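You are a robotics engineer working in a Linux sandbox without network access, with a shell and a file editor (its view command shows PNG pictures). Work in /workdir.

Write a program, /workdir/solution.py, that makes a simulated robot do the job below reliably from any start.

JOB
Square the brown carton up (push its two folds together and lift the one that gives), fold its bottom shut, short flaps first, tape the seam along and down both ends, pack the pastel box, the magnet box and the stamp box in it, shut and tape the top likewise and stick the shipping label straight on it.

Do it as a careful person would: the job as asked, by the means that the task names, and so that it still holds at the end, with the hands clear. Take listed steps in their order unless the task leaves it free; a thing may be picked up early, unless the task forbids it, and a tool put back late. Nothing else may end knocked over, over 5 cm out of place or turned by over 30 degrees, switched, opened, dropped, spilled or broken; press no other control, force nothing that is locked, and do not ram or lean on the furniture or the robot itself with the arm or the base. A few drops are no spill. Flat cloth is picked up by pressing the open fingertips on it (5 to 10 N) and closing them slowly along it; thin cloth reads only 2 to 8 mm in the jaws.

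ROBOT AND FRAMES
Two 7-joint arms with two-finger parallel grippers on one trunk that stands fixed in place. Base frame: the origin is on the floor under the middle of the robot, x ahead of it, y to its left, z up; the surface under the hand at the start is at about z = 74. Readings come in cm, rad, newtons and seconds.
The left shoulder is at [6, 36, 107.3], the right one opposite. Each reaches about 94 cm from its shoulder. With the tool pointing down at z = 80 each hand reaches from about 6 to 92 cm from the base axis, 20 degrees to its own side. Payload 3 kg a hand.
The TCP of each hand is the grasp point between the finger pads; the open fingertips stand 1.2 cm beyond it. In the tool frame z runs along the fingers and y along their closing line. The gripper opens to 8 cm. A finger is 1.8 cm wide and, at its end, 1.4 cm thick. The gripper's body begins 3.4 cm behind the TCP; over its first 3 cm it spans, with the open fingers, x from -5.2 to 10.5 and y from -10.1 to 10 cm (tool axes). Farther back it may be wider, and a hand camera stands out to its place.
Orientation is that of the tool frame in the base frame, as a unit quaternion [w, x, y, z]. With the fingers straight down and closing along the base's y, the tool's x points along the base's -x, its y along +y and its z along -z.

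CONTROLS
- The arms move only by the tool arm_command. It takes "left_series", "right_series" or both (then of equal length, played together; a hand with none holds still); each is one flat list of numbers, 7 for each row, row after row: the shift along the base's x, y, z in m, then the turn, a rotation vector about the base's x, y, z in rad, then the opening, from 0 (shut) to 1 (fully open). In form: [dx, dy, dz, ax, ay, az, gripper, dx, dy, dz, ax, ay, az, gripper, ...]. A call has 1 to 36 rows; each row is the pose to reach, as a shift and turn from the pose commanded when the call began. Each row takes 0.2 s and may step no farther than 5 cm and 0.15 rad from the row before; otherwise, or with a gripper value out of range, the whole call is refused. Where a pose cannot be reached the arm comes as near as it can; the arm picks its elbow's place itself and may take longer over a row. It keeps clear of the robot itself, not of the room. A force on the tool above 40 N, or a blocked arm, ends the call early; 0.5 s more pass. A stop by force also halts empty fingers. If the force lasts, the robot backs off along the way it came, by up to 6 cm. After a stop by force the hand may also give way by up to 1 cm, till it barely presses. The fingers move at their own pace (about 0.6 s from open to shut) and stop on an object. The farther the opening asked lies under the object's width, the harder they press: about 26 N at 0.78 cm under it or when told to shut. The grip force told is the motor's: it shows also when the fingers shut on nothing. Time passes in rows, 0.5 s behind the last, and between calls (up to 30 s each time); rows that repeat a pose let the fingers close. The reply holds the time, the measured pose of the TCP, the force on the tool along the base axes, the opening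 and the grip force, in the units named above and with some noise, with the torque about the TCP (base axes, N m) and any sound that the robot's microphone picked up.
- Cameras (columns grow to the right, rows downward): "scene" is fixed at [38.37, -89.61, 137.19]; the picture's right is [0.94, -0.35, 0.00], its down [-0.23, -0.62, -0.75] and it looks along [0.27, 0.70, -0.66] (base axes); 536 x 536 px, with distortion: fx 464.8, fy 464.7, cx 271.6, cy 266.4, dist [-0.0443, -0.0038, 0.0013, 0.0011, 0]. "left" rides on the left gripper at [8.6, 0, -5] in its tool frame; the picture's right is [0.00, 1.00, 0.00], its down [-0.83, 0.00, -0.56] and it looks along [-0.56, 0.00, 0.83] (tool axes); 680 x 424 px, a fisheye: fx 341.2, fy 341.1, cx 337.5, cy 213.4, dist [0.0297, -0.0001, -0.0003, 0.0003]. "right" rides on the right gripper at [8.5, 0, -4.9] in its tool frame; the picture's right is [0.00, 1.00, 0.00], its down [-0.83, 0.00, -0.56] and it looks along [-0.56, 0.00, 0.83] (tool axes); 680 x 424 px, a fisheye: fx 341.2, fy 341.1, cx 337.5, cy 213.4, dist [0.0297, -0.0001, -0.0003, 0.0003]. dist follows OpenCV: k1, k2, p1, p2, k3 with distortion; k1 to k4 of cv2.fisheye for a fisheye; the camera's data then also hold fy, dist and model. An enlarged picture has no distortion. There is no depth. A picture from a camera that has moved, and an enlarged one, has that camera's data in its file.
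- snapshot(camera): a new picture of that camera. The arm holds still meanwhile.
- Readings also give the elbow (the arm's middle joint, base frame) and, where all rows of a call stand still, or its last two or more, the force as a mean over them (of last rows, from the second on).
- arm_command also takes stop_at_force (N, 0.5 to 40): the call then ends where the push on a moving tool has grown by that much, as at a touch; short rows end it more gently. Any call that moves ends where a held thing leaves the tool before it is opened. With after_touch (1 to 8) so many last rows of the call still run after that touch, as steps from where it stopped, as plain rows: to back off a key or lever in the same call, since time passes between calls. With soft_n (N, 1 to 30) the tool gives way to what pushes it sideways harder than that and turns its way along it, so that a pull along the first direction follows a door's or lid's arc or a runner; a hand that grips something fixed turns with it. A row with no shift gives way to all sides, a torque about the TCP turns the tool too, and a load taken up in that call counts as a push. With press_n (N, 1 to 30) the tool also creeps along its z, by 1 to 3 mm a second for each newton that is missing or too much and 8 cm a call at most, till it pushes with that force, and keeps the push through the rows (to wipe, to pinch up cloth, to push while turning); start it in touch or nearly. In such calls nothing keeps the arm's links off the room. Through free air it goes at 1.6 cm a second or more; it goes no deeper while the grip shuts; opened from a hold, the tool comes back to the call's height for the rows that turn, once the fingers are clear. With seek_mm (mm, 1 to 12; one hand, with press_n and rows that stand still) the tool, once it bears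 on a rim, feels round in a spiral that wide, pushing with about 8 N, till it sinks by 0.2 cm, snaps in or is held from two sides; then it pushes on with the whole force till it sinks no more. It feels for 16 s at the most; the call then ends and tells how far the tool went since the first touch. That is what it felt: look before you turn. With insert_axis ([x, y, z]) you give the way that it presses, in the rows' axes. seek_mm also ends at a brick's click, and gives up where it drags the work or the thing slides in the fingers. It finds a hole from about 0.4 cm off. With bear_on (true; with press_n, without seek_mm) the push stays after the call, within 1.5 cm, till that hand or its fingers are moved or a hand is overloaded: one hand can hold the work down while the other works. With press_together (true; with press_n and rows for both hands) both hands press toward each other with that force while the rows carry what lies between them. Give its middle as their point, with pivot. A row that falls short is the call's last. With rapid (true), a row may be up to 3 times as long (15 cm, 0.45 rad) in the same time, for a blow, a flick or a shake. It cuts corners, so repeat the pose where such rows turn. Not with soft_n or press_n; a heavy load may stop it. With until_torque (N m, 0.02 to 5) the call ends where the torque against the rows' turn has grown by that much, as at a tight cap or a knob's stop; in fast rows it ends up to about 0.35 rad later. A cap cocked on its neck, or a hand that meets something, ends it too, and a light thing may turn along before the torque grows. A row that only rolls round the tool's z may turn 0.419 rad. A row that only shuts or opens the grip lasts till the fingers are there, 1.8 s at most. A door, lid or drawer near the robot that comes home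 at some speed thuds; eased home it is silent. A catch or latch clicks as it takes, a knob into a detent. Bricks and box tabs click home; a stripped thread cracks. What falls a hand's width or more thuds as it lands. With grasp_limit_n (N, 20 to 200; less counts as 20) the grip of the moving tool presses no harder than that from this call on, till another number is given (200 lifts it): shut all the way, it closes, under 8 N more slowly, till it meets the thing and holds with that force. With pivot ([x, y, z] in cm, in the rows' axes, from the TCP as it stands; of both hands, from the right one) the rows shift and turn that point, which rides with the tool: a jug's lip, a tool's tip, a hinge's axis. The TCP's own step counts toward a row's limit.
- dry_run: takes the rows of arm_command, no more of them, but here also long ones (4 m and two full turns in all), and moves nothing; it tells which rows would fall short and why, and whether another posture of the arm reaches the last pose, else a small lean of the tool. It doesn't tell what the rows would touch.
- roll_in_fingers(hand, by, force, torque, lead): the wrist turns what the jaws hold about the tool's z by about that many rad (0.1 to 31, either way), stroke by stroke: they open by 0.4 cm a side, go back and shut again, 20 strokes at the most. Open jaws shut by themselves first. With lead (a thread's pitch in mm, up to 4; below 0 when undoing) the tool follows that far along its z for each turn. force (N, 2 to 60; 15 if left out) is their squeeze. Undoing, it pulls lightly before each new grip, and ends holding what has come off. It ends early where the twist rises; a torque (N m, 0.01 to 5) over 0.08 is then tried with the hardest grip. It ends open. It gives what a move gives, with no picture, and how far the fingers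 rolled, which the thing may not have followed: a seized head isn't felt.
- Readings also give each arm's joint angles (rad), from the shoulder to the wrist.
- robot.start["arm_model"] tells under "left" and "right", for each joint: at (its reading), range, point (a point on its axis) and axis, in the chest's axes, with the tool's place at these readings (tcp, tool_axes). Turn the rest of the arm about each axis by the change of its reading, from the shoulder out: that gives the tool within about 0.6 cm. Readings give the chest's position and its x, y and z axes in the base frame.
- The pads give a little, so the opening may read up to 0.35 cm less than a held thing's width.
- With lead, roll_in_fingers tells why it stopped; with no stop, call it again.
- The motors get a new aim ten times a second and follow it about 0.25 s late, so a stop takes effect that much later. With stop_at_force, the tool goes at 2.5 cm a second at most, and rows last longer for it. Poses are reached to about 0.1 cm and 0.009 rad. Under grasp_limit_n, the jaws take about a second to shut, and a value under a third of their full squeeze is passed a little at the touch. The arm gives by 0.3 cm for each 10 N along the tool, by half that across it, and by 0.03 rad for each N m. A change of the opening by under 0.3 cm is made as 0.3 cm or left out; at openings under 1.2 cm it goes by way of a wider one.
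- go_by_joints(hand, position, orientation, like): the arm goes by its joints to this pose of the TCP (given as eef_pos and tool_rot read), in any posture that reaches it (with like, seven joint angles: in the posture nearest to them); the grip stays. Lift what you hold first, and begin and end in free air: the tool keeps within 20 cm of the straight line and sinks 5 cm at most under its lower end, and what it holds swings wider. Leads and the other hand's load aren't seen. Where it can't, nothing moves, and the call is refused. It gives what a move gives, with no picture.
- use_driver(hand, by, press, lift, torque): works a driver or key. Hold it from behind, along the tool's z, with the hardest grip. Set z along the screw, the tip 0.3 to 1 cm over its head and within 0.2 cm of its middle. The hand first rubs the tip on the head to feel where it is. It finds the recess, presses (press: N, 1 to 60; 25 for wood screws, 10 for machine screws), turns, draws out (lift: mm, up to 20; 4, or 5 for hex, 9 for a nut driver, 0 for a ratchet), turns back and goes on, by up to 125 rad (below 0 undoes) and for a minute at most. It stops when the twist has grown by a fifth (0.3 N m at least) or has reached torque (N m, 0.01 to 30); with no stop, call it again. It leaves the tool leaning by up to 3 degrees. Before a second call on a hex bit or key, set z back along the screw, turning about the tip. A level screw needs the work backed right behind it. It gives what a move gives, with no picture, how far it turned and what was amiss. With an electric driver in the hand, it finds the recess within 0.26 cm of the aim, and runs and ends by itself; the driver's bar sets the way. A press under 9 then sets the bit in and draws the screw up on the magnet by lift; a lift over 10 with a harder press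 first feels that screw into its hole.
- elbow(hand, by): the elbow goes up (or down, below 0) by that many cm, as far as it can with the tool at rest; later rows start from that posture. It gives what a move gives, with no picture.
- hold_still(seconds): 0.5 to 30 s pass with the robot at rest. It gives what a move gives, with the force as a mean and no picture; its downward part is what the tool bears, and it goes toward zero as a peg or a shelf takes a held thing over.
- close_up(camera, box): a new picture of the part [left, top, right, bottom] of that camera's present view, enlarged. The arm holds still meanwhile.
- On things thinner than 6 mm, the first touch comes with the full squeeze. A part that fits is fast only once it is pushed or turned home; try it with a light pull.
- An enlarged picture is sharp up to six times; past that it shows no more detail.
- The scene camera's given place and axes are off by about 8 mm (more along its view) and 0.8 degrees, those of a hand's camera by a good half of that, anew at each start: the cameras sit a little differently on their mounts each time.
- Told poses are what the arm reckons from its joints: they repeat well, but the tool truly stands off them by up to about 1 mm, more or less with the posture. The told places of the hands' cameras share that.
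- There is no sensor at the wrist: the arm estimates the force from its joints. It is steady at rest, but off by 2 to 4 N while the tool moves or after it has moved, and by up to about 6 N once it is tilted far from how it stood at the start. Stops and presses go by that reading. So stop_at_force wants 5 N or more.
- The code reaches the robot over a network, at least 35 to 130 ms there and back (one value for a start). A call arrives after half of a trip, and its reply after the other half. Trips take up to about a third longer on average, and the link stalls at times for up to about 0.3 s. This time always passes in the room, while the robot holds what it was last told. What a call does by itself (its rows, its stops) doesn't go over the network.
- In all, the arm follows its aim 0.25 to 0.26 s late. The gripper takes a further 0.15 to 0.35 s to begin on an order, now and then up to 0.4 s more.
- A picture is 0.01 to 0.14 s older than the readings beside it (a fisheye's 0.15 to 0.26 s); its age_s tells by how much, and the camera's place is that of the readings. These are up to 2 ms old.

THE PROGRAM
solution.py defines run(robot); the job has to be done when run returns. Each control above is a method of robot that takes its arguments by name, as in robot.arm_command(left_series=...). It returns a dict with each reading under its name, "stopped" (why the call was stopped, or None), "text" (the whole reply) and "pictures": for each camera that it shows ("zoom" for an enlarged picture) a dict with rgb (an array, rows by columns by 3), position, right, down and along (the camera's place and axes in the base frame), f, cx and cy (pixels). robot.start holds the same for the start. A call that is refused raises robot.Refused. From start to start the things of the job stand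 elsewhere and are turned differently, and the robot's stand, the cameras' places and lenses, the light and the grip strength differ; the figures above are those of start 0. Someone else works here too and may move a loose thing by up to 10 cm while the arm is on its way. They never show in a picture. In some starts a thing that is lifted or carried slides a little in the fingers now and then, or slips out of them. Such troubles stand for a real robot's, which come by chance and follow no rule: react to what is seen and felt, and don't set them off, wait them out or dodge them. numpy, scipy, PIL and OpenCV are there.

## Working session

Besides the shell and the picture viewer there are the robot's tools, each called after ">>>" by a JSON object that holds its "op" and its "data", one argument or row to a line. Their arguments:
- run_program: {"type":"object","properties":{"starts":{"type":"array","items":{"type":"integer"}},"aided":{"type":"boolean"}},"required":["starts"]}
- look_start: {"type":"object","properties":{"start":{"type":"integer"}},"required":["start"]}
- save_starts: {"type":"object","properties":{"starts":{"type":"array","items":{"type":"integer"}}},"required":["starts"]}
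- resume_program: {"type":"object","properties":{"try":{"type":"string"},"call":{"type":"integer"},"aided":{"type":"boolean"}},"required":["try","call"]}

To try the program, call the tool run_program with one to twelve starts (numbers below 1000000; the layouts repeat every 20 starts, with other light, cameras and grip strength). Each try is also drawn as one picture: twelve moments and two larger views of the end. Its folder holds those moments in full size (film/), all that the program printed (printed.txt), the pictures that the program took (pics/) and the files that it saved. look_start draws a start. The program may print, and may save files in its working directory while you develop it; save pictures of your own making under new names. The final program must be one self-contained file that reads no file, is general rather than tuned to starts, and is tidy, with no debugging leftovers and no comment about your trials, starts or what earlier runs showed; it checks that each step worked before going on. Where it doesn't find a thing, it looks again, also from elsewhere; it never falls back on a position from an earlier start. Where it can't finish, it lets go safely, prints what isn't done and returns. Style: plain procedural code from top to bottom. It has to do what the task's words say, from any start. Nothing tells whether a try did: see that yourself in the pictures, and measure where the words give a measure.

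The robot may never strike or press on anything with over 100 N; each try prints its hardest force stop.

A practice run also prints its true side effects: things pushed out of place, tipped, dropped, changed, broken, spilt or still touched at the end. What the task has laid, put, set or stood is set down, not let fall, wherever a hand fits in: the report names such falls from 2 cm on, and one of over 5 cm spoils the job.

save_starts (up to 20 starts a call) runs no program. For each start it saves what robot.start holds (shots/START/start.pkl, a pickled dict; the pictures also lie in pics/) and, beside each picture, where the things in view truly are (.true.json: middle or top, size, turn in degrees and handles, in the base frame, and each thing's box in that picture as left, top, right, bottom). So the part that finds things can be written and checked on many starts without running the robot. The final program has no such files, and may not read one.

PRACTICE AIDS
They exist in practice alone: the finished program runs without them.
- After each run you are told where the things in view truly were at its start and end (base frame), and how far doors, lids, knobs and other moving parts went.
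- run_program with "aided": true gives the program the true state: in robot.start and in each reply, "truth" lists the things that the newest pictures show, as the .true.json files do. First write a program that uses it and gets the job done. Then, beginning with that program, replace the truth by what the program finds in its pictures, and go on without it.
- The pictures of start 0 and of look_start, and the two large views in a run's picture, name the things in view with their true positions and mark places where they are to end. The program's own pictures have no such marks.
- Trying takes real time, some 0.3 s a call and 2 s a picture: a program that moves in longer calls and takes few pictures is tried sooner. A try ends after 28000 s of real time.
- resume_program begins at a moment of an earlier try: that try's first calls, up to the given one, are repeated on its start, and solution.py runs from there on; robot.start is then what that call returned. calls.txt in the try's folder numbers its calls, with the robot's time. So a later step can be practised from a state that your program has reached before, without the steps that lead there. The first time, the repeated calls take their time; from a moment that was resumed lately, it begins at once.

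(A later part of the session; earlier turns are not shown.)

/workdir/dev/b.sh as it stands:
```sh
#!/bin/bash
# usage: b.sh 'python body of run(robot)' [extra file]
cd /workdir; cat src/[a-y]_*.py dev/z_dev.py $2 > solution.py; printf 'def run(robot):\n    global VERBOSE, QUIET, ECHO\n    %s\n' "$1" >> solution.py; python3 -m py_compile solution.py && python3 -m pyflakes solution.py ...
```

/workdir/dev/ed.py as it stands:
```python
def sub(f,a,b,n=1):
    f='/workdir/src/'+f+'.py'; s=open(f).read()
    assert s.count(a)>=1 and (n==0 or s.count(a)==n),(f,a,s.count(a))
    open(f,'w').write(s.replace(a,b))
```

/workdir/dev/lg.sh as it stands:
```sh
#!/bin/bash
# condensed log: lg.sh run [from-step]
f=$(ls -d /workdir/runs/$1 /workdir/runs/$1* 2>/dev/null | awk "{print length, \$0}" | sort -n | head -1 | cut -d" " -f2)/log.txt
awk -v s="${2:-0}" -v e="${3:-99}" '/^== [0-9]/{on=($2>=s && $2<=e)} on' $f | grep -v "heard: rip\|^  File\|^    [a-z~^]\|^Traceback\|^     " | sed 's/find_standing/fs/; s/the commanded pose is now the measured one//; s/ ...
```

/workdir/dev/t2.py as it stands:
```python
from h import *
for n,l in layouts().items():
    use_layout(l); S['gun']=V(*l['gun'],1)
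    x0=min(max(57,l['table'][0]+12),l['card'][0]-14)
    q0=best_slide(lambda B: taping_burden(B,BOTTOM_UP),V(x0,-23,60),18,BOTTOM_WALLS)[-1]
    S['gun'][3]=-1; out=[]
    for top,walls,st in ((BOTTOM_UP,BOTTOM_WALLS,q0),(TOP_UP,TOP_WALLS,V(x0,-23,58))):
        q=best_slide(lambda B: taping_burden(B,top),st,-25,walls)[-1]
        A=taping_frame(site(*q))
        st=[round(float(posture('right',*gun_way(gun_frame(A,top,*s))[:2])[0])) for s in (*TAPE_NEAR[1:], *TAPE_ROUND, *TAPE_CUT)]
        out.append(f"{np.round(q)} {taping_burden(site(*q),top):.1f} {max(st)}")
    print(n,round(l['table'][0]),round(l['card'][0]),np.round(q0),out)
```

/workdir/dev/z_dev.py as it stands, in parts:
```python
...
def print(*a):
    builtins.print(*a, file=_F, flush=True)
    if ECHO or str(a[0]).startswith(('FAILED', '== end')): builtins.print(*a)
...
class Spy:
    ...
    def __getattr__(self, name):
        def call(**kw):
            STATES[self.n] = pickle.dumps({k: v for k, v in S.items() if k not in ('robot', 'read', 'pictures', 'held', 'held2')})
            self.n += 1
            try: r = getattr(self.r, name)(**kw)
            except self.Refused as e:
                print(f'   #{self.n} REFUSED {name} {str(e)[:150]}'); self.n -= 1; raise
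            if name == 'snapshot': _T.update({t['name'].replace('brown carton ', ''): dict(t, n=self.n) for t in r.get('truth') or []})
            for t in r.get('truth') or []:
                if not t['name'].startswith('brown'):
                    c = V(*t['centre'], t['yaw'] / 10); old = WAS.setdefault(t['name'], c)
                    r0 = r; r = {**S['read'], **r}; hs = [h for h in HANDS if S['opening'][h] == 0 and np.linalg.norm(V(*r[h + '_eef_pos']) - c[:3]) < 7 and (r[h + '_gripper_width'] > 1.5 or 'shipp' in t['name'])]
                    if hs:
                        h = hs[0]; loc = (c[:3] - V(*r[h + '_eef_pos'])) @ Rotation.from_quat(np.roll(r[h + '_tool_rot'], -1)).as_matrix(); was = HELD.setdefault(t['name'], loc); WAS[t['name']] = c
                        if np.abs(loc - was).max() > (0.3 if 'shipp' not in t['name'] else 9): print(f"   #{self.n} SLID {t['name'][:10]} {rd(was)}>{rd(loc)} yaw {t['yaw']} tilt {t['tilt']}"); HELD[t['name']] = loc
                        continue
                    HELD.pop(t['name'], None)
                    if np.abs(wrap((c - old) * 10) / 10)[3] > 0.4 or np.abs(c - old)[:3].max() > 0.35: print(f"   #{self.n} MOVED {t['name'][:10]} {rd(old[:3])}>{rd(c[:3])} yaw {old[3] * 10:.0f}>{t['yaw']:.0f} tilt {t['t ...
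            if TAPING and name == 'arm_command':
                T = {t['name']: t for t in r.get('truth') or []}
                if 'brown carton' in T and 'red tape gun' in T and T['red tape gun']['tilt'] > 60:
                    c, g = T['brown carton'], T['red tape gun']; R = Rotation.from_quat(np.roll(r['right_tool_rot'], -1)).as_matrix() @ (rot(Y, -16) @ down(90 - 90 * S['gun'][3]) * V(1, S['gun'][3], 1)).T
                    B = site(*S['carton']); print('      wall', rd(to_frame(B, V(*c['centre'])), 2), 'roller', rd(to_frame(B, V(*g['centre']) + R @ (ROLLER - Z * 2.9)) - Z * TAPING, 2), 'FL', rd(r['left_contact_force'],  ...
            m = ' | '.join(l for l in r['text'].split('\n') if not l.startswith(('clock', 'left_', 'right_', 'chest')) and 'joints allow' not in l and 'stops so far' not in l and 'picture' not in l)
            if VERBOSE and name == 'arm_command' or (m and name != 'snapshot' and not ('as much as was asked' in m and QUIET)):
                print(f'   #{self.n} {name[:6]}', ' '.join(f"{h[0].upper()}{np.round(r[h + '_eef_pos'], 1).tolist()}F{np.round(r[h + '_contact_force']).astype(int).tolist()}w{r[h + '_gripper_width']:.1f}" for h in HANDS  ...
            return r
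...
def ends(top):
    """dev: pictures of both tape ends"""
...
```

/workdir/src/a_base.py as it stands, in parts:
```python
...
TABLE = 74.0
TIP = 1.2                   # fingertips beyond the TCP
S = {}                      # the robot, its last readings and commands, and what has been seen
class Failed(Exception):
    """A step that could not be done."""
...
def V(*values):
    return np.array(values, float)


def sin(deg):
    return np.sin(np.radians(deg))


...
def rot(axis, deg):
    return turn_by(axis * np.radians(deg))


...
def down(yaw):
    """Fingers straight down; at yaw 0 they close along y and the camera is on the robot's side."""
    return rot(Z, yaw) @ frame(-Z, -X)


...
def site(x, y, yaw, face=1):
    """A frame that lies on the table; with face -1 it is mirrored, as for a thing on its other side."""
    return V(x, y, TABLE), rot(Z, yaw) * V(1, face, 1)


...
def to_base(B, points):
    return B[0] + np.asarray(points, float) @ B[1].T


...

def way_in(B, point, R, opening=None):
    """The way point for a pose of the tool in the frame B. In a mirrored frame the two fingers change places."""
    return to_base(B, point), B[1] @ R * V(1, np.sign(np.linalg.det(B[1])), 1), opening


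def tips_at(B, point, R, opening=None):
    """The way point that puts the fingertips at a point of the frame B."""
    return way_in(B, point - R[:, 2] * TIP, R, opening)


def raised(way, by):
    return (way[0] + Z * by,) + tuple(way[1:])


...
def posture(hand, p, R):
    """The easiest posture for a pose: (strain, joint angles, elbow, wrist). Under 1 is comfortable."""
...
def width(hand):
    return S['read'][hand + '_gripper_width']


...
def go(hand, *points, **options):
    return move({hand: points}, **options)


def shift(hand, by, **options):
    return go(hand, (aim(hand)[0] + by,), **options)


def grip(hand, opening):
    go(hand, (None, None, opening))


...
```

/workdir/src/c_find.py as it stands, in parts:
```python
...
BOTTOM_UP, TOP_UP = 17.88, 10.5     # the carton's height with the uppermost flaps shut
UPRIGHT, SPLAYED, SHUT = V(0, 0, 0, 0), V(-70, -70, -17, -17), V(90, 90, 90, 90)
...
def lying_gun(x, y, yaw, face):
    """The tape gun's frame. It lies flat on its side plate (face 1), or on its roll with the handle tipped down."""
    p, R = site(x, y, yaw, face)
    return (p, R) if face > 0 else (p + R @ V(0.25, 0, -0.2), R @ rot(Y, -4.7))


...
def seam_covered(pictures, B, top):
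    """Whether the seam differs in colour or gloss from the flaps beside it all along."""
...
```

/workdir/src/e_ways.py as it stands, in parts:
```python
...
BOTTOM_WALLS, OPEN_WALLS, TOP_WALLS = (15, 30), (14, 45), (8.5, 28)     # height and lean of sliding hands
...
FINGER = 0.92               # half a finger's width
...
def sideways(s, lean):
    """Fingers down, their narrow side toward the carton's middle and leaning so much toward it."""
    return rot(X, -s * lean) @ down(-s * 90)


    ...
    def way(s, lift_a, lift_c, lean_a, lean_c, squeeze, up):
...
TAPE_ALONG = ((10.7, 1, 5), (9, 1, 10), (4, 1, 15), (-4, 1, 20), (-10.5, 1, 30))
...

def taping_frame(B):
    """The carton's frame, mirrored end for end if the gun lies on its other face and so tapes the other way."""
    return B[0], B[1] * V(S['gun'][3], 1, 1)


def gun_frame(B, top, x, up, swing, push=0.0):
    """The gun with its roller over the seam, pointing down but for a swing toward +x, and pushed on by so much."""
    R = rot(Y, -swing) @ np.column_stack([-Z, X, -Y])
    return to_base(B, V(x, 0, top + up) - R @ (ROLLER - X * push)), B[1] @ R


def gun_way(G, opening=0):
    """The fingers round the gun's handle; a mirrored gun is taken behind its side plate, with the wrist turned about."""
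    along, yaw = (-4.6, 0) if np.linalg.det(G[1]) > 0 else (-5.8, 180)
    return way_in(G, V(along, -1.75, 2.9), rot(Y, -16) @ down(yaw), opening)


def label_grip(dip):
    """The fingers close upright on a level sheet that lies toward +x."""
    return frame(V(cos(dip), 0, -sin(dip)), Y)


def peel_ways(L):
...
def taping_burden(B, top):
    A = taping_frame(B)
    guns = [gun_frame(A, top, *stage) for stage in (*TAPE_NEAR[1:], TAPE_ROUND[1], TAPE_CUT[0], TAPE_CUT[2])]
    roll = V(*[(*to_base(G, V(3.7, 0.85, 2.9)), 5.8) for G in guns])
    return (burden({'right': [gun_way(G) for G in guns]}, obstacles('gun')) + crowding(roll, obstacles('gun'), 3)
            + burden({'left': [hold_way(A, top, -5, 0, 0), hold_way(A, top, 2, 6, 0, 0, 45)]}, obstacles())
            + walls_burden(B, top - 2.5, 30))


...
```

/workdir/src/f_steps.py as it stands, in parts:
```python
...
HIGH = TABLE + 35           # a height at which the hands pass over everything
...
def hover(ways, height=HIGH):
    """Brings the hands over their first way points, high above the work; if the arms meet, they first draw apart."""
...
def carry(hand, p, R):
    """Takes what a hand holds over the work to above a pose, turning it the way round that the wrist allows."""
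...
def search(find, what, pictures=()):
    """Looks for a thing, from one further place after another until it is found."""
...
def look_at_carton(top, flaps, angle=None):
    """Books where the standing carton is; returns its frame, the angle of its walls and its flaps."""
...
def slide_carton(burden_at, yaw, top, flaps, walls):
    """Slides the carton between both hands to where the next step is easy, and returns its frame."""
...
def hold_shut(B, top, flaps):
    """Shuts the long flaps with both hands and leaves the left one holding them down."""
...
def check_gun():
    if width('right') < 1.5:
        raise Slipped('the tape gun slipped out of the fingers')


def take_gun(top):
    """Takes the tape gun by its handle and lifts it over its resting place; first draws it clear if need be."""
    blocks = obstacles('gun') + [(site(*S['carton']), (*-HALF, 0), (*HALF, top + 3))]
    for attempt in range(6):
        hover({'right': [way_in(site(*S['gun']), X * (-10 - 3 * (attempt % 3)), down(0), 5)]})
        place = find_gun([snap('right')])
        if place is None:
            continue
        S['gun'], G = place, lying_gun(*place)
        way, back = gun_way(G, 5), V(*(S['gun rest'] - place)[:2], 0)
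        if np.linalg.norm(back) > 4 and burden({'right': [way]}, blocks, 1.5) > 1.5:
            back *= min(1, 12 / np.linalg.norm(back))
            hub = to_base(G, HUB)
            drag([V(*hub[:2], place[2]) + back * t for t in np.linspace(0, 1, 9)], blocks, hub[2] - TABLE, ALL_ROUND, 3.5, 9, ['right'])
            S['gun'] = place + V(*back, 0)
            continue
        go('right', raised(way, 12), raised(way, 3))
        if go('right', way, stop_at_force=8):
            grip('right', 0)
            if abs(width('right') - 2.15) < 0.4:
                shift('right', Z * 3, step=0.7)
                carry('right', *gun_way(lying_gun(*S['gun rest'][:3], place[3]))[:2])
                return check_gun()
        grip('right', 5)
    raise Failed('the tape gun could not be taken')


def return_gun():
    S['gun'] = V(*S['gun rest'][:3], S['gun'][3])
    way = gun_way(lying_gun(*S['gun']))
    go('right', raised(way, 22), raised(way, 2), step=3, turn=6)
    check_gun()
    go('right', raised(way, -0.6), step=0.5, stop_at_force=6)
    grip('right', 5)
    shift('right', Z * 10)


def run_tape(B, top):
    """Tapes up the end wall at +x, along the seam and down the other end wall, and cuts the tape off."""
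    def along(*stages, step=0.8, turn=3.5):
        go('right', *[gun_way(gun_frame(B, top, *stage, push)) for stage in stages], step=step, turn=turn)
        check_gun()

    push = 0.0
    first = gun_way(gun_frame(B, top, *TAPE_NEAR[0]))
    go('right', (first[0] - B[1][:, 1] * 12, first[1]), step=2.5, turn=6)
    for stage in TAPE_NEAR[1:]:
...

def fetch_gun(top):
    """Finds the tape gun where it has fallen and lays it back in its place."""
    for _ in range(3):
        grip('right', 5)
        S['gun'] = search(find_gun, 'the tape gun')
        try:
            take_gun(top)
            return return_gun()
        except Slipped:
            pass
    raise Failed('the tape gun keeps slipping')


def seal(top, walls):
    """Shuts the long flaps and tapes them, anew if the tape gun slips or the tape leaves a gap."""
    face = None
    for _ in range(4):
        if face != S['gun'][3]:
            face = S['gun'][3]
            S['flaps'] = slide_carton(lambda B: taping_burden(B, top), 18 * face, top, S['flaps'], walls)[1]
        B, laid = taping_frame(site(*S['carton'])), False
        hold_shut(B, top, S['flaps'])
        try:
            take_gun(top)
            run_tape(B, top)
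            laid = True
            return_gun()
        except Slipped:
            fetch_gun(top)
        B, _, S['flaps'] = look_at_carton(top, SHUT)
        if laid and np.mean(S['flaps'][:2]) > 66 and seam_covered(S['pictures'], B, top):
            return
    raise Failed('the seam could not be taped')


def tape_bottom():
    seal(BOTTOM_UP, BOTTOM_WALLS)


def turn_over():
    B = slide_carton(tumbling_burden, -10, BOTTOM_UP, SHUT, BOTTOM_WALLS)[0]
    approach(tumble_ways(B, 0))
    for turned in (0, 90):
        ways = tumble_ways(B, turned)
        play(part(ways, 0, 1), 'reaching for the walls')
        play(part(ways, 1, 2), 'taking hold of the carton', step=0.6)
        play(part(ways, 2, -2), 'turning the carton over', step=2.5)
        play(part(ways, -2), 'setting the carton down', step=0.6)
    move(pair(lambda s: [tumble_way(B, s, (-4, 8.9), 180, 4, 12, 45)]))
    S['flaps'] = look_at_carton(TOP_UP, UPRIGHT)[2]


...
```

```bash
cd /workdir/dev; python3 - <<'E'
from ed import sub
sub('a_base','''def plan_of(B):''','''def mirrored(B):
    return np.linalg.det(B[1]) < 0


def plan_of(B):''')
sub('a_base','V(1, np.sign(np.linalg.det(B[1])), 1)','V(1, -1 if mirrored(B) else 1, 1)')
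sub('e_ways','(-4.6, 0) if np.linalg.det(G[1]) > 0 else (-5.8, 180)','(-5.8, 180) if mirrored(G) else (-4.6, 0)')
sub('e_ways','''def hold_way(B, top, x, y, up, yaw=45, lean=30, opening=8):
    """The left hand's fingertips on or over the shut flaps."""
    return tips_at(B, V(x, y, top + up + FINGER * sin(lean)), rot(Z, yaw) @ sideways(1, lean), opening)
''','''def press_way(B, top, x, y, up, yaw, lean=30, opening=8):
    """The left hand's fingertips on or over the shut flaps."""
    return tips_at(B, V(x, y, top + up + FINGER * sin(lean)), rot(Z, yaw) @ sideways(1, lean), opening)


def hold_way(B, top, aside, up):
    """One fingertip on each long flap, toward the end that is taped last."""
    x, yaw = (-8, -22) if mirrored(B) else (-5, 45)
    return press_way(B, top, x, aside, up, yaw)


def steady_way(B, top, up):
    """Both fingertips beside the tape's way."""
    return press_way(B, top, 2, 6, up, 0, 45)
''')
sub('e_ways','[hold_way(A, top, -5, 0, 0), hold_way(A, top, 2, 6, 0, 0, 45)]','[hold_way(A, top, 0, 0), steady_way(A, top, 0)]')
sub('f_steps','''hold_way(B, top, -4, 3, 10))
    go('left', hold_way(B, top, -5, 2.5, 4.5), hold_way(B, top, -5, 0.8, 2), hold_way(B, top, -5, 0, 0.6), step=1.2)
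    go('left', hold_way(B, top, -5, 0, -0.3), step=0.5)
''','''hold_way(B, top, 3, 10))
    go('left', hold_way(B, top, 2.5, 4.5), hold_way(B, top, 0.8, 2), hold_way(B, top, 0, 0.6), step=1.2)
    go('left', hold_way(B, top, 0, -0.3), step=0.5)
''')
sub('f_steps','''        if stage == TAPE_ALONG[2]:
            go('left', hold_way(B, top, -5, 0, 4), hold_way(B, top, 2, 6, 5, 0, 45), hold_way(B, top, 2, 6, 0.7, 0, 45), step=2)
            go('left', hold_way(B, top, 2, 6, -0.4, 0, 45), step=0.5)
''','''        if stage == TAPE_ALONG[1 if mirrored(B) else 2]:
            go('left', hold_way(B, top, 0, 4), steady_way(B, top, 5), steady_way(B, top, 0.7), step=2)
            go('left', steady_way(B, top, -0.4), step=0.5)
''')
sub('f_steps','spots = [hold_way(B, TOP_UP','spots = [press_way(B, TOP_UP')
sub('f_steps','18 * face, top','18 if face > 0 else -25, top')
E
python3 t2.py
cat > x.py <<'E'
def x1():
    global TAPING
    fetch_gun(BOTTOM_UP)
    S['flaps'] = look_at_carton(BOTTOM_UP, SHUT)[2]
    print('fetched at', S['robot'].n)
    TAPING = BOTTOM_UP
    seal(BOTTOM_UP, BOTTOM_WALLS)
    ends(BOTTOM_UP)
E
cd ..; dev/b.sh 'ECHO=False; dev_run(robot,[x1],"071_start7",call=190)' dev/x.py; sed -n 186,194p runs/071_start7/calls.txt | cut -c1-150
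```

```text
0 42 87 [ 61. -23.  14.] ['[ 61. -27. -25.] 54.0 51', '[ 61. -27. -27.] 53.1 2']
1 40 86 [ 57. -23.  18.] ['[ 58. -23. -25.] 0.0 1', '[ 58. -21. -25.] 0.0 1']
2 48 92 [ 61. -22.  16.] ['[ 62. -19. -25.] 0.1 2', '[ 62. -19. -25.] 2.4 51']
3 30 76 [ 57. -23.  18.] ['[ 57. -23. -31.] 0.0 1', '[ 54. -21. -33.] 0.6 1']
4 32 77 [ 58. -23.  18.] ['[ 58. -24. -25.] 0.3 1', '[ 56. -26. -29.] 1.9 1']
5 28 74 [ 57. -23.  18.] ['[ 57. -23. -33.] 0.0 1', '[ 54. -21. -37.] 0.4 1']
6 28 72 [ 57. -23.  18.] ['[ 53. -20. -33.] 0.4 1', '[ 51. -22. -41.] 1.2 2']
7 42 90 [ 57. -23.  18.] ['[ 58. -23. -25.] 0.0 1', '[ 58. -21. -23.] 0.0 1']
8 42 84 [ 57. -23.  18.] ['[ 58. -23. -25.] 0.0 1', '[ 58. -21. -25.] 0.0 1']
9 26 72 [ 57. -23.  18.] ['[ 52. -19. -33.] 0.3 1', '[ 52. -24. -45.] 0.8 1']
10 38 82 [ 59. -24.  18.] ['[ 60. -29. -27.] 54.6 2', '[ 55. -29. -15.] 1.9 50']
11 28 67 [ 52. -24.  20.] ['[ 51. -23. -37.] 0.7 1', '[ 49. -23. -41.] 1.8 2']
12 24 68 [ 53. -24.  20.] ['[ 53. -22. -35.] 0.5 1', '[ 51. -24. -37.] 1.7 2']
13 48 90 [ 61. -22.  16.] ['[ 62. -19. -25.] 0.1 2', '[ 62. -19. -25.] 2.4 51']
14 42 88 [ 58. -23.  18.] ['[ 57. -25. -15.] 1.2 51', '[ 56. -25. -15.] 0.7 51']
15 32 80 [ 57. -23.  18.] ['[ 58. -23. -25.] 0.0 1', '[ 58. -21. -25.] 0.0 1']
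16 28 69 [ 54. -24.  18.] ['[ 51. -22. -35.] 0.8 1', '[ 50. -24. -45.] 1.6 2']
17 46 86 [ 61. -23.  14.] ['[ 60. -22. -21.] 0.0 4', '[ 60. -22. -25.] 3.0 0']
18 36 84 [ 56. -23.  18.] ['[ 57. -22. -25.] 0.0 1', '[ 58. -21. -25.] 0.0 1']
19 42 90 [ 57. -23.  18.] ['[ 58. -23. -25.] 0.0 1', '[ 58. -21. -25.] 0.0 1']
186 296.6 s arm_command
187 298.5 s arm_command
188 300.2 s arm_command
189 302.9 s arm_command
190 304.3 s arm_command
191 305.9 s arm_command
192 308.1 s go_by_joints
193 308.9 s arm_command
194 310.9 s go_by_joints
```

```bash
cd /workdir; sed -i 's/TAPE_ROUND\[1\], TAPE_CUT\[0\]/TAPE_ROUND[3], TAPE_CUT[0]/' src/e_ways.py; dev/b.sh 'ECHO=False; dev_run(robot,[x1],"071_start7",call=189)' dev/x.py
```

```text
(no output)
```

>>> {"op": "resume_program", "data": {
  "try": "071_start7",
  "call": 189,
  "aided": true
}}

```text
start 7: the program ran to its end; ended at 827 s after 303 calls; force stops 5, the hardest at 58 N; side effects: none; picture: runs/072_start7/film.png
truly, at the start (base frame, cm): brown carton middle [57.1, -17.6, 74.2], turned -83.0 degrees; pastel box middle [62.3, -0.2, 75.3], turned -12.0 degrees; brown carton inside top [52.7, -18.1, 81.8], turned -83.0 degrees; magnet box middle [58.1, 22.9, 75.6], turned 68.0 degrees; stamp box middle [50.0, 12.1, 75.8], turned -159.0 degrees; shipping label middle [73.7, 6.7, 81.5], turned -95.0 degrees; brown carton back bottom flap middle [50.2, -33.5, 75.1], turned to 0.0 degrees (shut 90.0, open 0.0); brown carton back wall middle [59.0, -32.4, 75.1], turned to 178.0 degrees (shut 90.0, open 0.0); brown carton front bottom flap middle [48.3, -18.7, 74.2], turned to 0.0 degrees (shut 90.0, open 0.0); brown carton left bottom flap middle [48.3, -15.1, 74.8], turned to 0.0 degrees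 (shut 90.0, open 0.0); brown carton left wall middle [56.7, -14.1, 74.8], turned to 2.0 degrees (shut 90.0, open 0.0); brown carton right bottom flap middle [51.0, -37.0, 74.4], turned to -0.0 degrees (shut 90.0, open 0.0); brown carton right wall middle [59.4, -36.0, 74.4], turned to 2.0 degrees (shut 90.0, open 0.0); brown carton back top flap middle [67.8, -31.4, 75.1], turned to 0.0 degrees (shut 90.0, open 0.0); brown carton front top flap middle [66.0, -16.5, 74.2], turned to 0.0 degrees (shut 90.0, open 0.0); brown carton left top flap middle [65.1, -13.0, 74.8], turned to 0.0 degrees (shut 90.0, open 0.0)
truly, at the end (base frame, cm): brown carton middle [76.3, -11.3, 86.6], turned -104.0 degrees; pastel box middle [63.3, 3.4, 75.3], turned -3.0 degrees; brown carton inside top [83.7, -13.2, 91.1], turned -104.0 degrees; magnet box middle [58.1, 22.9, 75.6], turned 68.0 degrees; stamp box middle [50.0, 12.1, 75.8], turned -159.0 degrees; shipping label middle [73.8, 6.8, 81.5], turned -94.0 degrees; brown carton front bottom flap middle [79.2, -12.1, 94.0], turned to 53.2 degrees (shut 90.0, open 0.0); brown carton back bottom flap middle [88.0, -14.9, 94.0], turned to 53.2 degrees (shut 90.0, open 0.0); brown carton right bottom flap middle [82.0, -20.7, 90.9], turned to 96.7 degrees (shut 90.0, open 0.0); brown carton left bottom flap middle [85.3, -6.3, 91.1], turned to 93.6 degrees (shut 90.0, open 0.0); brown carton right wall middle [81.0, -24.4, 86.6], turned to 87.4 degrees (shut 90.0, open 0.0); brown carton back wall middle [91.0, -15.7, 86.6], turned to 92.6 degrees (shut 90.0, open 0.0); brown carton left wall middle [86.4, -2.7, 86.6], turned to 87.4 degrees (shut 90.0, open 0.0); brown carton right top flap middle [81.0, -24.3, 78.1], turned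 to 1.2 degrees (shut 90.0, open 0.0); brown carton front top flap middle [76.6, -11.4, 77.8], turned to 4.9 degrees (shut 90.0, open 0.0); brown carton back top flap middle [90.9, -15.7, 77.8], turned to 1.4 degrees (shut 90.0, open 0.0)
truly, parts that move: brown carton back bottom flap turns from 90 (shut) to 0 (open) degrees: 0 at the start, -1.7 to 90.7 on the way, 53.2 at the end; brown carton back wall turns from 90 (shut) to 0 (open) degrees: 178 at the start, 70.9 to 178 on the way, 92.6 at the end; brown carton front bottom flap turns from 90 (shut) to 0 (open) degrees: 0 at the start, 0 to 90.5 on the way, 53.2 at the end; brown carton left bottom flap turns from 90 (shut) to 0 (open) degrees: 0 at the start, -1.5 to 159.2 on the way, 93.6 at the end; brown carton left wall turns from 90 (shut) to 0 (open) degrees: 2 at the start, 2 to 109.1 on the way, 87.4 at the end; brown carton right bottom flap turns from 90 (shut) to 0 (open) degrees: -0 at the start, -0.5 to 163.7 on the way, 96.7 at the end; brown carton right wall turns from 90 (shut) to 0 (open) degrees: 2 at the start, 2 to 109.1 on the way, 87.4 at the end; brown carton back top flap turns from 90 (shut) to 0 (open) degrees: 0 at the start, 0 to 3.2 on the way, 1.4 at the end
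FAILED at call 492 x1>seal>hold_shut>play>need <run_path>.Failed: a hand was stopped while shutting the long flaps
```

```bash
cd /workdir; dev/lg.sh 072_start7 | head -70
```

```text
== 0 x1 at call 189 t=303
  #199 find_gun: red ta [53.3,-42.9,-12,-1] err [0,0,0] z76.7 tilt175
  #202 find_gun: red ta [53.2,-42.7,-11.5,-1] err [-0.1,0.2,0.5] z76.7 tilt175
   #207 MOVED red tape g [53.3,-42.9,76.7]>[60.4,-52.2,76.9] yaw -12>-15 tilt 178
  #212 find_gun: red ta [60.4,-52.2,-15,-1] err [0.1,-0,0] z76.7 tilt176
  #230 fs: [56.5,-23,16.8][90,53,54,77,76] fill 0.96 err [0,0.1,0] b:53,53,95,97 t:-1,1,?,? th87,
fetched at 230
  #230 best_slide: [58,-22,-25]
  #244 fs: [56.8,-21.8,-25.6][90,53,54,82,86] fill 0.99 err [-0.1,0,-0.9] b:53,53,95,97 t:-0,1,?,-0 th87,
  #264 find_gun: red ta [62.7,-55,10.5,-1]
   #272 SLID red tape g [5.5,1.7,1.5]>[5.3,1.8,2] yaw 101 tilt 84
   #275 arm_co R[44.8,-16,108.6]F[-3,2,-5]w2.2 right hand OOR: row 7 (row 7: the arm would meet the other arm; short by 0.3 cm and 0 rad)
   #276 arm_co R[44.8,-16,108.6]F[-3,2,-6]w2.2 right hand OOR: row 1 (row 1: the arm would meet the other arm; short by 0.8 cm and 0 rad)
   #277 arm_co R[44.8,-16,108.6]F[-2,2,-6]w2.2 right hand OOR: row 1 (row 1: the arm would meet the other arm; short by 0.7 cm and 0 rad)
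   #278 arm_co R[44.8,-16,108.6]F[-2,2,-5]w2.2 right hand OOR: row 1 (row 1: the arm would meet the other arm; short by 0.8 cm and 0 rad)
   #279 arm_co R[44.8,-16,108.6]F[-2,2,-5]w2.2 right hand OOR: row 1 (row 1: the arm would meet the other arm; short by 0.7 cm and 0 rad)
   #280 arm_co R[44.8,-16,108.6]F[-2,2,-5]w2.2 right hand OOR: row 1 (row 1: the arm would meet the other arm; short by 0.8 cm and 0 rad)
   #281 arm_co R[44.8,-16,108.6]F[-2,2,-6]w2.2 right hand OOR: row 1 (row 1: the arm would meet the other arm; short by 0.8 cm and 0 rad)
   #282 arm_co R[44.8,-16,108.6]F[-2,2,-5]w2.2 right hand OOR: row 1 (row 1: the arm would meet the other arm; short by 0.8 cm and 0 rad)
   #283 arm_co R[44.8,-16,108.6]F[-2,2,-5]w2.2 right hand OOR: row 1 (row 1: the arm would meet the other arm; short by 0.8 cm and 0 rad)
   #284 SLID red tape g [5.3,1.8,2]>[5.3,2.5,1.5] yaw 157 tilt 91
   #285 arm_co L[59.3,-14.7,97.2]F[4,-2,6]w8 stopped in row 7 (left hand): the force on the tool passed its limit at 46 N 
   #290 SLID red tape g [5.3,2.5,1.5]>[6.7,1.7,0.6] yaw -170 tilt 101
   #290 arm_co R[54.5,-20.6,111.8]F[1,1,-5]w2.2 heard: snap
   #294 MOVED red tape g [50.7,-20.3,106]>[58.9,-24.2,106.1] yaw -170>-177 tilt 100
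   #298 MOVED red tape g [58.9,-24.2,106.1]>[66.9,-28.1,106] yaw -177>176 tilt 100
   #303 MOVED red tape g [75.1,-32,101]>[74.1,-31.6,101.3] yaw 167>168 tilt 95
   #307 MOVED red tape g [73.6,-31.3,101.3]>[73,-31.1,101.3] yaw 168>168 tilt 95
   #312 MOVED red tape g [72,-30.5,117.2]>[63.2,-55.2,79.9] yaw -180>8 tilt 165
   #313 MOVED red tape g [63.2,-55.2,79.9]>[63.4,-55.1,76.7] yaw 8>8 tilt 176
  #323 fs: [55.2,-13.3,-18.6][90,50,47,40,75] fill 0.98 err [0,-0.1,-2.4] b:53,49,98,97 t:2,?,?,1 th87,
  #342 find_gun: red ta [63.6,-54.8,8.5,-1]
   #352 arm_co R[42.5,-9,109]F[-3,2,-6]w2.2 right hand OOR: row 1 (row 1: the arm would meet the other arm; short by 0.7 cm and 0 rad)
   #353 arm_co R[42.5,-9,109]F[-3,2,-6]w2.2 right hand OOR: row 1 (row 1: the arm would meet the other arm; short by 0.8 cm and 0 rad)
   #354 arm_co R[42.5,-9,109]F[-3,2,-6]w2.2 right hand OOR: row 1 (row 1: the arm would meet the other arm; short by 0.7 cm and 0 rad)
   #355 arm_co R[42.5,-9,109]F[-3,2,-6]w2.2 right hand OOR: row 1 (row 1: the arm would meet the other arm; short by 0.6 cm and 0 rad)
   #356 arm_co R[42.5,-9,109]F[-3,2,-6]w2.2 right hand OOR: row 1 (row 1: the arm would meet the other arm; short by 0.8 cm and 0 rad)
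   #357 arm_co R[42.5,-9,109]F[-3,2,-6]w2.2 right hand OOR: row 1 (row 1: the arm would meet the other arm; short by 0.8 cm and 0 rad)
   #358 arm_co R[42.5,-9,109]F[-3,2,-6]w2.2 right hand OOR: row 1 (row 1: the arm would meet the other arm; short by 0.8 cm and 0 rad)
   #359 arm_co R[42.5,-9,109]F[-3,2,-6]w2.2 right hand OOR: row 1 (row 1: the arm would meet the other arm; short by 0.8 cm and 0 rad)
   #360 SLID red tape g [5.4,1.7,1.6]>[5.5,2.5,1.1] yaw 177 tilt 95
   #360 arm_co L[56.5,-5.8,97.5]F[4,-1,6]w8 stopped in row 12 (left hand): the force on the tool passed its limit at 54 N 
   #361 arm_co L[56.8,-5.8,97]F[3,-2,8]w8 stopped in row 6 (left hand): the force on the tool passed its limit at 47 N 
   #362 SLID red tape g [5.5,2.5,1.1]>[5.9,1.8,1.1] yaw -171 tilt 94
   #365 MOVED pastel box [62.3,0.2,75.3]>[62.5,0.6,75.3] yaw -15>-11 tilt 0
   #366 MOVED pastel box [62.5,0.6,75.3]>[63.1,2.6,75.3] yaw -11>-2 tilt 0
   #366 SLID red tape g [5.9,1.8,1.1]>[5.8,2.7,0.6] yaw -177 tilt 101
   #366 arm_co R[52.6,-12.4,111.7]F[-7,0,-5]w2.5 heard: snap
   #370 SLID red tape g [5.8,2.7,0.6]>[6.3,1.7,0.7] yaw -173 tilt 99
   #389 SLID red tape g [6.3,1.7,0.7]>[6.2,1.8,1.9] yaw 8 tilt 176
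  #400 fs: [56.2,-7.3,-13.5][90,8,42,18,70] fill 0.94 err [-0.1,-0.2,-3.8] b:50,44,94,97 t:1,1,?,1 th87,
  #420 find_gun: red ta [63.9,-54.8,9,-1]
   #422 MOVED red tape g [63.3,-55.1,76.7]>[63.6,-54.7,76.7] yaw 9>8 tilt 175
  #428 find_gun: red ta [63.9,-54.6,8,-1]
   #438 arm_co R[43.4,-4.1,111.2]F[-3,0,-7]w2.2 right hand OOR: row 1 (row 1: the arm would meet the other arm; short by 0.7 cm and 0 rad)
   #439 arm_co R[43.4,-4.1,111.2]F[-3,0,-7]w2.2 right hand OOR: row 1 (row 1: the arm would meet the other arm; short by 0.6 cm and 0 rad)
   #440 arm_co R[43.4,-4.1,111.2]F[-3,0,-7]w2.2 right hand OOR: row 1 (row 1: the arm would meet the other arm; short by 0.8 cm and 0.017 rad)
   #441 arm_co R[43.4,-4.1,111.2]F[-3,0,-7]w2.2 right hand OOR: row 1 (row 1: the arm would meet the other arm; short by 0.7 cm and 0.017 rad)
   #442 arm_co R[43.4,-4.1,111.2]F[-3,0,-7]w2.2 right hand OOR: row 1 (row 1: the arm would meet the other arm; short by 0.7 cm and 0.017 rad)
   #443 arm_co R[43.4,-4.1,111.2]F[-3,0,-7]w2.2 right hand OOR: row 1 (row 1: the arm would meet the other arm; short by 0.7 cm and 0.017 rad)
   #444 arm_co R[43.4,-4.1,111.2]F[-3,0,-7]w2.2 right hand OOR: row 1 (row 1: the arm would meet the other arm; short by 0.7 cm and 0.017 rad)
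   #445 arm_co R[43.4,-4.1,111.2]F[-3,0,-7]w2.2 right hand OOR: row 1 (row 1: the arm would meet the other arm; short by 0.7 cm and 0.017 rad)
   #446 MOVED pastel box [63.1,2.6,75.3]>[63.1,3,75.3] yaw -2>-6 tilt 0
   #452 SLID red tape g [5.3,1.7,1.5]>[5.1,2.9,1.3] yaw 170 tilt 93
   #456 MOVED pastel box [63.1,3,75.3]>[63.3,3.4,75.3] yaw -6>-3 tilt 0
   #456 SLID red tape g [5.1,2.9,1.3]>[5.2,3,0.4] yaw -172 tilt 103
   #460 SLID red tape g [5.2,3,0.4]>[5.8,1.8,-1.2] yaw -145 tilt 115
   #471 SLID red tape g [5.8,1.8,-1.2]>[6.5,1.7,-1.2] yaw -135 tilt 122
   #471 arm_co R[73.8,-12.1,106.8]F[-1,-2,-3]w2.2 heard: snap | stopped in row 23 (right hand): the force on the tool passed its limit at 45 N 
   #474 SLID red tape g [6.5,1.7,-1.2]>[6.5,1.7,1.6] yaw 11 tilt 172
```

```bash
cd /workdir/dev; python3 - <<'E'
from ed import sub
sub('a_base','''def mirrored(B):
    return np.linalg.det(B[1]) < 0


''','')
f='/workdir/src/a_base.py'; s=open(f).read()
a=s.index('def way_in('); b=s.index('def raised(')
s=s[:a]+'''def way_in(B, point, R, opening=None):
    """The way point for a pose of the tool in the frame B."""
    return to_base(B, point), B[1] @ R, opening


def tips_at(B, point, R, opening=None):
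    """The way point that puts the fingertips at a point of the frame B."""
    return way_in(B, point - R[:, 2] * TIP, R, opening)


'''+s[b:]
open(f,'w').write(s)
sub('e_ways','''    x, yaw = (-8, -22) if mirrored(B) else (-5, 45)
    return press_way(B, top, x, aside, up, yaw)''','''    return press_way(B, top, -5, aside, up, 45)''')
sub('e_ways','''def taping_frame(B):
    """The carton's frame, mirrored end for end if the gun lies on its other face and so tapes the other way."""
    return B[0], B[1] * V(S['gun'][3], 1, 1)


''','')
sub('e_ways','''    A = taping_frame(B)
    guns = [gun_frame(A, top''','''    guns = [gun_frame(B, top''')
sub('e_ways','[hold_way(A, top, 0, 0), steady_way(A, top, 0)]','[hold_way(B, top, 0, 0), steady_way(B, top, 0)]')
f='/workdir/src/e_ways.py'; s=open(f).read()
a=s.index('def gun_way('); b=s.index('def label_grip(')
s=s[:a]+'''def gun_way(G, opening=0):
    return way_in(G, V(-4.6, -1.75, 2.9), rot(Y, -16) @ down(0), opening)


def turning_way(x, y, yaw, face, opening=0):
    """A grip on the lying gun that suits both its faces and leaves the handle's end to the other hand."""
    G = lying_gun(x, y, yaw, face)
    return to_base(G, V(-5.8, -1.75, 3.2)), G[1] * V(1, face, 1) @ down(180), opening


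'''+s[b:]
open(f,'w').write(s)
sub('f_steps','TAPE_ALONG[1 if mirrored(B) else 2]','TAPE_ALONG[2]')
sub('f_steps','''"""Tapes up the end wall at +x, along the seam and down the other end wall, and cuts the tape off."""''','''"""Tapes up the far end wall, along the seam and down the near end wall, and cuts the tape off."""''')
sub('f_steps','way_in(site(*S[\'gun\']), X','way_in(site(*S[\'gun\'][:3]), X')
sub('f_steps','''        S['gun'], G = place, lying_gun(*place)
        way, back = gun_way(G, 5), V(*(S['gun rest'] - place)[:2], 0)
''','''        S['gun'], G = place, lying_gun(*place)
        way = gun_way(G, 5) if place[3] > 0 else turning_way(*place, 5)
        back = V(*(S['gun rest'] - place)[:2], 0)
''')
sub('f_steps','''                carry('right', *gun_way(lying_gun(*S['gun rest'][:3], place[3]))[:2])
''','''                carry('right', *gun_way(site(*S['gun rest']))[:2] if place[3] > 0 else (V(42, -55, TABLE), down(90)))
''')
f='/workdir/src/f_steps.py'; s=open(f).read()
a=s.index('def return_gun('); b=s.index('def run_tape(')
s=s[:a]+'''def turn_gun():
    """Lets the gun hang from the left hand, which turns it about, and takes it back from its other face."""
    at, R = V(38, -8, TABLE + 49), sideways(-1, 90)
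    end = at + V(0, 0.3, 7.4)
    hover({'left': [(end + V(0, 6, 7), down(90), 5)]})
    go('right', (V(40, -45, HIGH + 5),), (at - Y * 20, R), (at, R), step=3, turn=6)
    check_gun()
    go('left', (end + Z * 7,), (end,), step=2)
    grip('left', 0)
    if width('left') > 1.5:
        grip('right', 5)
        shift('right', -Y * 11)
        go('left', (None, down(0)), (None, down(-90)))
        go('right', (at,), step=2)
        grip('right', 0)
    grip('left', 5)
    go('left', (end + Z * 6,), (end + V(0, 15, 6),))
    go('right', (at - Y * 20, R), (V(40, -45, HIGH + 5), down(90)), step=3, turn=6)
    check_gun()
    carry('right', *turning_way(*S['gun rest'])[:2])


def return_gun():
    way = gun_way(site(*S['gun rest'])) if S['gun'][3] > 0 else turning_way(*S['gun rest'])
    go('right', raised(way, 22), raised(way, 2), step=3, turn=6)
    check_gun()
    go('right', raised(way, -0.6), step=0.5, stop_at_force=6)
    grip('right', 5)
    shift('right', Z * 10)
    S['gun'] = S['gun rest']


'''+s[b:]
a=s.index('def fetch_gun('); b=s.index('def turn_over():')
s=s[:a]+'''def fetch_gun(top):
    """Finds the tape gun where it has fallen and lays it back in its place, the right way up."""
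    for _ in range(5):
        grip('right', 5)
        S['gun'] = search(find_gun, 'the tape gun')
        if np.all(np.abs(S['gun'] - S['gun rest']) < (2, 2, 10, 1)):
            return
        try:
            take_gun(top)
            if S['gun'][3] < 0:
                turn_gun()
            return_gun()
        except Slipped:
            pass
    raise Failed('the tape gun could not be laid back')


def seal(top, walls):
    """Shuts the long flaps and tapes them, anew if the tape gun slips or the tape leaves a gap."""
    B, S['flaps'] = slide_carton(lambda B: taping_burden(B, top), 18, top, S['flaps'], walls)
    for _ in range(4):
        hold_shut(B, top, S['flaps'])
        laid = False
        try:
            take_gun(top)
            run_tape(B, top)
            laid = True
            return_gun()
        except Slipped:
            fetch_gun(top)
        B, _, S['flaps'] = look_at_carton(top, SHUT)
        if laid and np.mean(S['flaps'][:2]) > 66 and seam_covered(S['pictures'], B, top):
            return
    raise Failed('the seam could not be taped')


def tape_bottom():
    seal(BOTTOM_UP, BOTTOM_WALLS)


'''+s[b:]
open(f,'w').write(s)
E
sed -i "s/down(90 - 90 \* S\['gun'\]\[3\]) \* V(1, S\['gun'\]\[3\], 1)/down(0)/" z_dev.py
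cat > t2.py <<'E'
from h import *
at, R = V(38, -8, TABLE + 49), sideways(-1, 90); end = at + V(0, 0.3, 7.4)
for h,p,Q in [('right',V(42,-55,99),down(90)),('right',V(40,-45,114),down(90)),('right',at-Y*20,R),('right',at,R)]+[('left',end+d,down(a)) for a in (90,0,-90) for d in (0,V(0,6,7))]:
    r=posture(h,p,Q); print(h,round(float(r[0]),1),r[1] is not None and np.round(r[1],1),np.round(r[2]))
E
python3 t2.py
cat > x.py <<'E'
def x1():
    global VERBOSE
    g=globals(); f=g['turn_gun']
    def t():
        global VERBOSE
        print('turn at',S['robot'].n); VERBOSE=True; f(); VERBOSE=False
    g['turn_gun']=t
    fetch_gun(BOTTOM_UP)
E
cd ..; dev/b.sh 'ECHO=False; dev_run(robot,[x1],"071_start7",call=189)' dev/x.py
```

```text
right 0.0 [-0.5 -0.3  0.   2.6  0.   0.8 -2.1] [  5. -35. 140.]
right 0.0 [-0.3 -0.7  0.   2.5  0.   1.3 -1.8] [ -6. -32. 137.]
right 0.2 [-0.3 -0.6 -0.1  2.6  1.3  1.9 -2.1] [ -4. -34. 138.]
right 0.3 [ 0.3 -0.7 -0.   2.7  1.7  1.3 -2.1] [ -6. -40. 137.]
left 1.0 [ 2.7 -0.4 -1.4  1.5 -0.4  1.8 -3.5] [ 20.  34. 137.]
left 1.1 [ 2.6 -0.5 -1.2  1.3 -0.5  2.  -3.4] [ 22.  36. 136.]
left 0.1 [-0.2 -0.   1.1  1.5  0.   1.7  0.9] [ 10.  29. 139.]
left 0.0 [ 0.9 -0.1 -0.1  1.4 -0.   1.9  0.9] [ 10.  31. 139.]
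left 0.1 [ 1.7 -0.  -0.8  1.5 -0.   1.7 -0.6] [ 11.  30. 139.]
left 0.0 [ 0.7 -0.1  0.2  1.4  0.   1.9 -0.7] [ 10.  31. 139.]
```

```bash
cd /workdir/dev; python3 - <<'E'
f='/workdir/src/f_steps.py'; s=open(f).read()
a=s.index('def turn_gun('); b=s.index('def return_gun(')
s=s[:a]+'''def turn_gun():
    """Lets the gun hang from the left hand, which turns it about, and takes it back from its other face."""
    def right(back, opening=0):
        return way_in(air, V(0, -back, 49), sideways(-1, 90), opening)

    def left(up, yaw, opening=0):
        return way_in(air, V(0, 0.3, 56.4 + up), down(yaw), opening)

    air, level = site(45, -6, -45), (V(42, -45, HIGH + 8), down(70))
    hover({'left': [left(6, 90, 5)]})
    go('right', level, right(8), right(0), step=3, turn=6)
    check_gun()
    go('left', left(0, 90, 5), step=2)
    grip('left', 0)
    if width('left') > 1.5:
        grip('right', 5)
        go('right', right(11, 5))
        go('left', left(0, 0), left(0, -90))
        go('right', right(0, 5), step=2)
        grip('right', 0)
    grip('left', 5)
    shift('left', Z * 6)
    go('right', right(8), level, step=3, turn=6)
    check_gun()
    carry('right', *turning_way(*S['gun rest'])[:2])


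'''+s[b:]
open(f,'w').write(s)
E
cat > t2.py <<'E'
from h import *
air=site(45,-6,-45)
for h,(p,Q,_) in [('right',(V(42,-45,117),down(70),0))]+[('right',way_in(air,V(0,-b,49),sideways(-1,90))) for b in (0,11)]+[('left',way_in(air,V(0,0,56.4+u),down(a))) for a in (90,0,-90) for u in (0,6)]:
    r=posture(h,p,Q); print(h,round(float(r[0]),1),r[1] is not None and np.round(r[1],1),np.round(r[2]))
E
python3 t2.py; cd ..; dev/b.sh 'ECHO=False; dev_run(robot,[x1],"071_start7",call=189)' dev/x.py
```

```text
right 0.0 [-0.2 -0.6 -0.   2.4 -0.   1.3 -1.5] [ -5. -34. 138.]
right 1.1 [ 0.  -0.7  0.6  2.6  2.6  0.6 -2.3] [ -9. -32. 136.]
right 0.8 [ 0.6 -1.   0.   2.8  2.6  0.3 -2.6] [-12. -49. 131.]
left 0.0 [ 0.7  0.1  0.2  1.3 -0.   1.7  1.6] [ 14.  28. 138.]
left 0.0 [ 0.8  0.2  0.1  1.  -0.   1.9  1.6] [ 17.  25. 136.]
left 0.0 [ 0.8  0.1 -0.   1.3  0.   1.7  0. ] [ 14.  28. 138.]
left 0.0 [ 0.8  0.2 -0.   1.   0.   1.9  0. ] [ 16.  25. 136.]
left 0.0 [ 1.   0.1 -0.2  1.3  0.   1.7 -1.5] [ 14.  27. 138.]
left 0.0 [ 0.9  0.2 -0.1  1.   0.   1.9 -1.5] [ 16.  25. 136.]
```

>>> {"op": "resume_program", "data": {
  "try": "071_start7",
  "call": 189,
  "aided": true
}}

```text
start 7: the program ran to its end; ended at 381 s after 57 calls; force stops 0; side effects: parcel gun on the floor; picture: runs/073_start7/film.png
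truly, at the start (base frame, cm): brown carton middle [57.1, -17.6, 74.2], turned -83.0 degrees; pastel box middle [62.3, -0.2, 75.3], turned -12.0 degrees; brown carton inside top [52.7, -18.1, 81.8], turned -83.0 degrees; magnet box middle [58.1, 22.9, 75.6], turned 68.0 degrees; stamp box middle [50.0, 12.1, 75.8], turned -159.0 degrees; shipping label middle [73.7, 6.7, 81.5], turned -95.0 degrees; brown carton back bottom flap middle [50.2, -33.5, 75.1], turned to 0.0 degrees (shut 90.0, open 0.0); brown carton back wall middle [59.0, -32.4, 75.1], turned to 178.0 degrees (shut 90.0, open 0.0); brown carton front bottom flap middle [48.3, -18.7, 74.2], turned to 0.0 degrees (shut 90.0, open 0.0); brown carton left bottom flap middle [48.3, -15.1, 74.8], turned to 0.0 degrees (shut 90.0, open 0.0); brown carton left wall middle [56.7, -14.1, 74.8], turned to 2.0 degrees (shut 90.0, open 0.0); brown carton right bottom flap middle [51.0, -37.0, 74.4], turned to -0.0 degrees (shut 90.0, open 0.0); brown carton right wall middle [59.4, -36.0, 74.4], turned to 2.0 degrees (shut 90.0, open 0.0); brown carton back top flap middle [67.8, -31.4, 75.1], turned to 0.0 degrees (shut 90.0, open 0.0); brown carton front top flap middle [66.0, -16.5, 74.2], turned to 0.0 degrees (shut 90.0, open 0.0); brown carton left top flap middle [65.1, -13.0, 74.8], turned to 0.0 degrees (shut 90.0, open 0.0)
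truly, at the end (base frame, cm): brown carton middle [54.6, -15.8, 86.6], turned -163.0 degrees; pastel box middle [62.3, 0.2, 75.3], turned -15.0 degrees; brown carton inside top [56.8, -23.1, 91.1], turned -163.0 degrees; magnet box middle [58.1, 22.9, 75.6], turned 68.0 degrees; stamp box middle [50.0, 12.1, 75.8], turned -159.0 degrees; shipping label middle [73.7, 6.7, 81.5], turned -95.0 degrees; brown carton back bottom flap middle [57.5, -27.7, 94.0], turned to 53.4 degrees (shut 90.0, open 0.0); brown carton right bottom flap middle [49.4, -25.5, 90.8], turned to 97.3 degrees (shut 90.0, open 0.0); brown carton back wall middle [58.4, -30.6, 86.6], turned to 92.6 degrees (shut 90.0, open 0.0); brown carton front bottom flap middle [55.4, -18.7, 94.0], turned to 53.3 degrees (shut 90.0, open 0.0); brown carton right wall middle [45.8, -26.5, 86.6], turned to 87.4 degrees (shut 90.0, open 0.0); brown carton left bottom flap middle [63.5, -20.9, 91.0], turned to 94.6 degrees (shut 90.0, open 0.0); brown carton back top flap middle [58.4, -30.5, 77.8], turned to 1.4 degrees (shut 90.0, open 0.0); brown carton right top flap middle [45.8, -26.4, 78.2], turned to -0.0 degrees (shut 90.0, open 0.0); brown carton front top flap middle [54.5, -15.7, 77.8], turned to -0.7 degrees (shut 90.0, open 0.0); label feeder middle [76.3, 6.5, 77.7], turned -95.0 degrees
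truly, parts that move: brown carton back bottom flap turns from 90 (shut) to 0 (open) degrees: 0 at the start, 0 to 86.2 on the way, 53.4 at the end; brown carton back wall turns from 90 (shut) to 0 (open) degrees: 178 at the start, 92.6 to 178 on the way, 92.6 at the end; brown carton front bottom flap turns from 90 (shut) to 0 (open) degrees: 0 at the start, 0 to 84.9 on the way, 53.3 at the end; brown carton left bottom flap turns from 90 (shut) to 0 (open) degrees: 0 at the start, 0 to 94.6 on the way, 94.6 at the end; brown carton left wall turns from 90 (shut) to 0 (open) degrees: 2 at the start, 2 to 87.4 on the way, 87.4 at the end; brown carton right bottom flap turns from 90 (shut) to 0 (open) degrees: -0 at the start, -0 to 97.3 on the way, 97.3 at the end; brown carton right wall turns from 90 (shut) to 0 (open) degrees: 2 at the start, 2 to 87.4 on the way, 87.4 at the end; brown carton back top flap turns from 90 (shut) to 0 (open) degrees: 0 at the start, 0 to 3.1 on the way, 1.4 at the end
FAILED at call 246 x1>fetch_gun>search>need <run_path>.Failed: the tape gun was not found
```

```bash
cd /workdir; dev/lg.sh 073_start7 | head -70
```

```text
== 0 x1 at call 189 t=303
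  #199 find_gun: red ta [53.4,-43,-12.5,-1] err [0.1,-0.1,-0.5] z76.7 tilt175
  #202 find_gun: red ta [53.6,-42.9,-11.8,-1] err [0.3,0,0.2] z76.7 tilt175
   #207 MOVED red tape g [53.3,-42.9,76.7]>[60.2,-52.2,76.9] yaw -12>-15 tilt 179
  #212 find_gun: red ta [60.7,-52.5,-16.8,-1] err [0.7,-0.4,-1.8] z76.7 tilt176
   #217 arm_co R[55.4,-49.3,98.9]F[1,0,1]w0 stopped in row 8 (right hand): the held thing left the tool; 
   #218 arm_co R[55.4,-49.3,98.9]F[1,0,1]w5 heard: thud
  #226 find_gun: red tape gun NOT FOUND
  #232 find_gun: red tape gun NOT FOUND
  #240 find_gun: red tape gun NOT FOUND
  #246 find_gun: red tape gun NOT FOUND
FAILED at call 246 x1>fetch_gun>search>need <run_path>.Failed: the tape gun was not found 
    S['gun'] = search(find_gun, 'the tape gun')
<run_path>.Failed: the tape gun was not found
```

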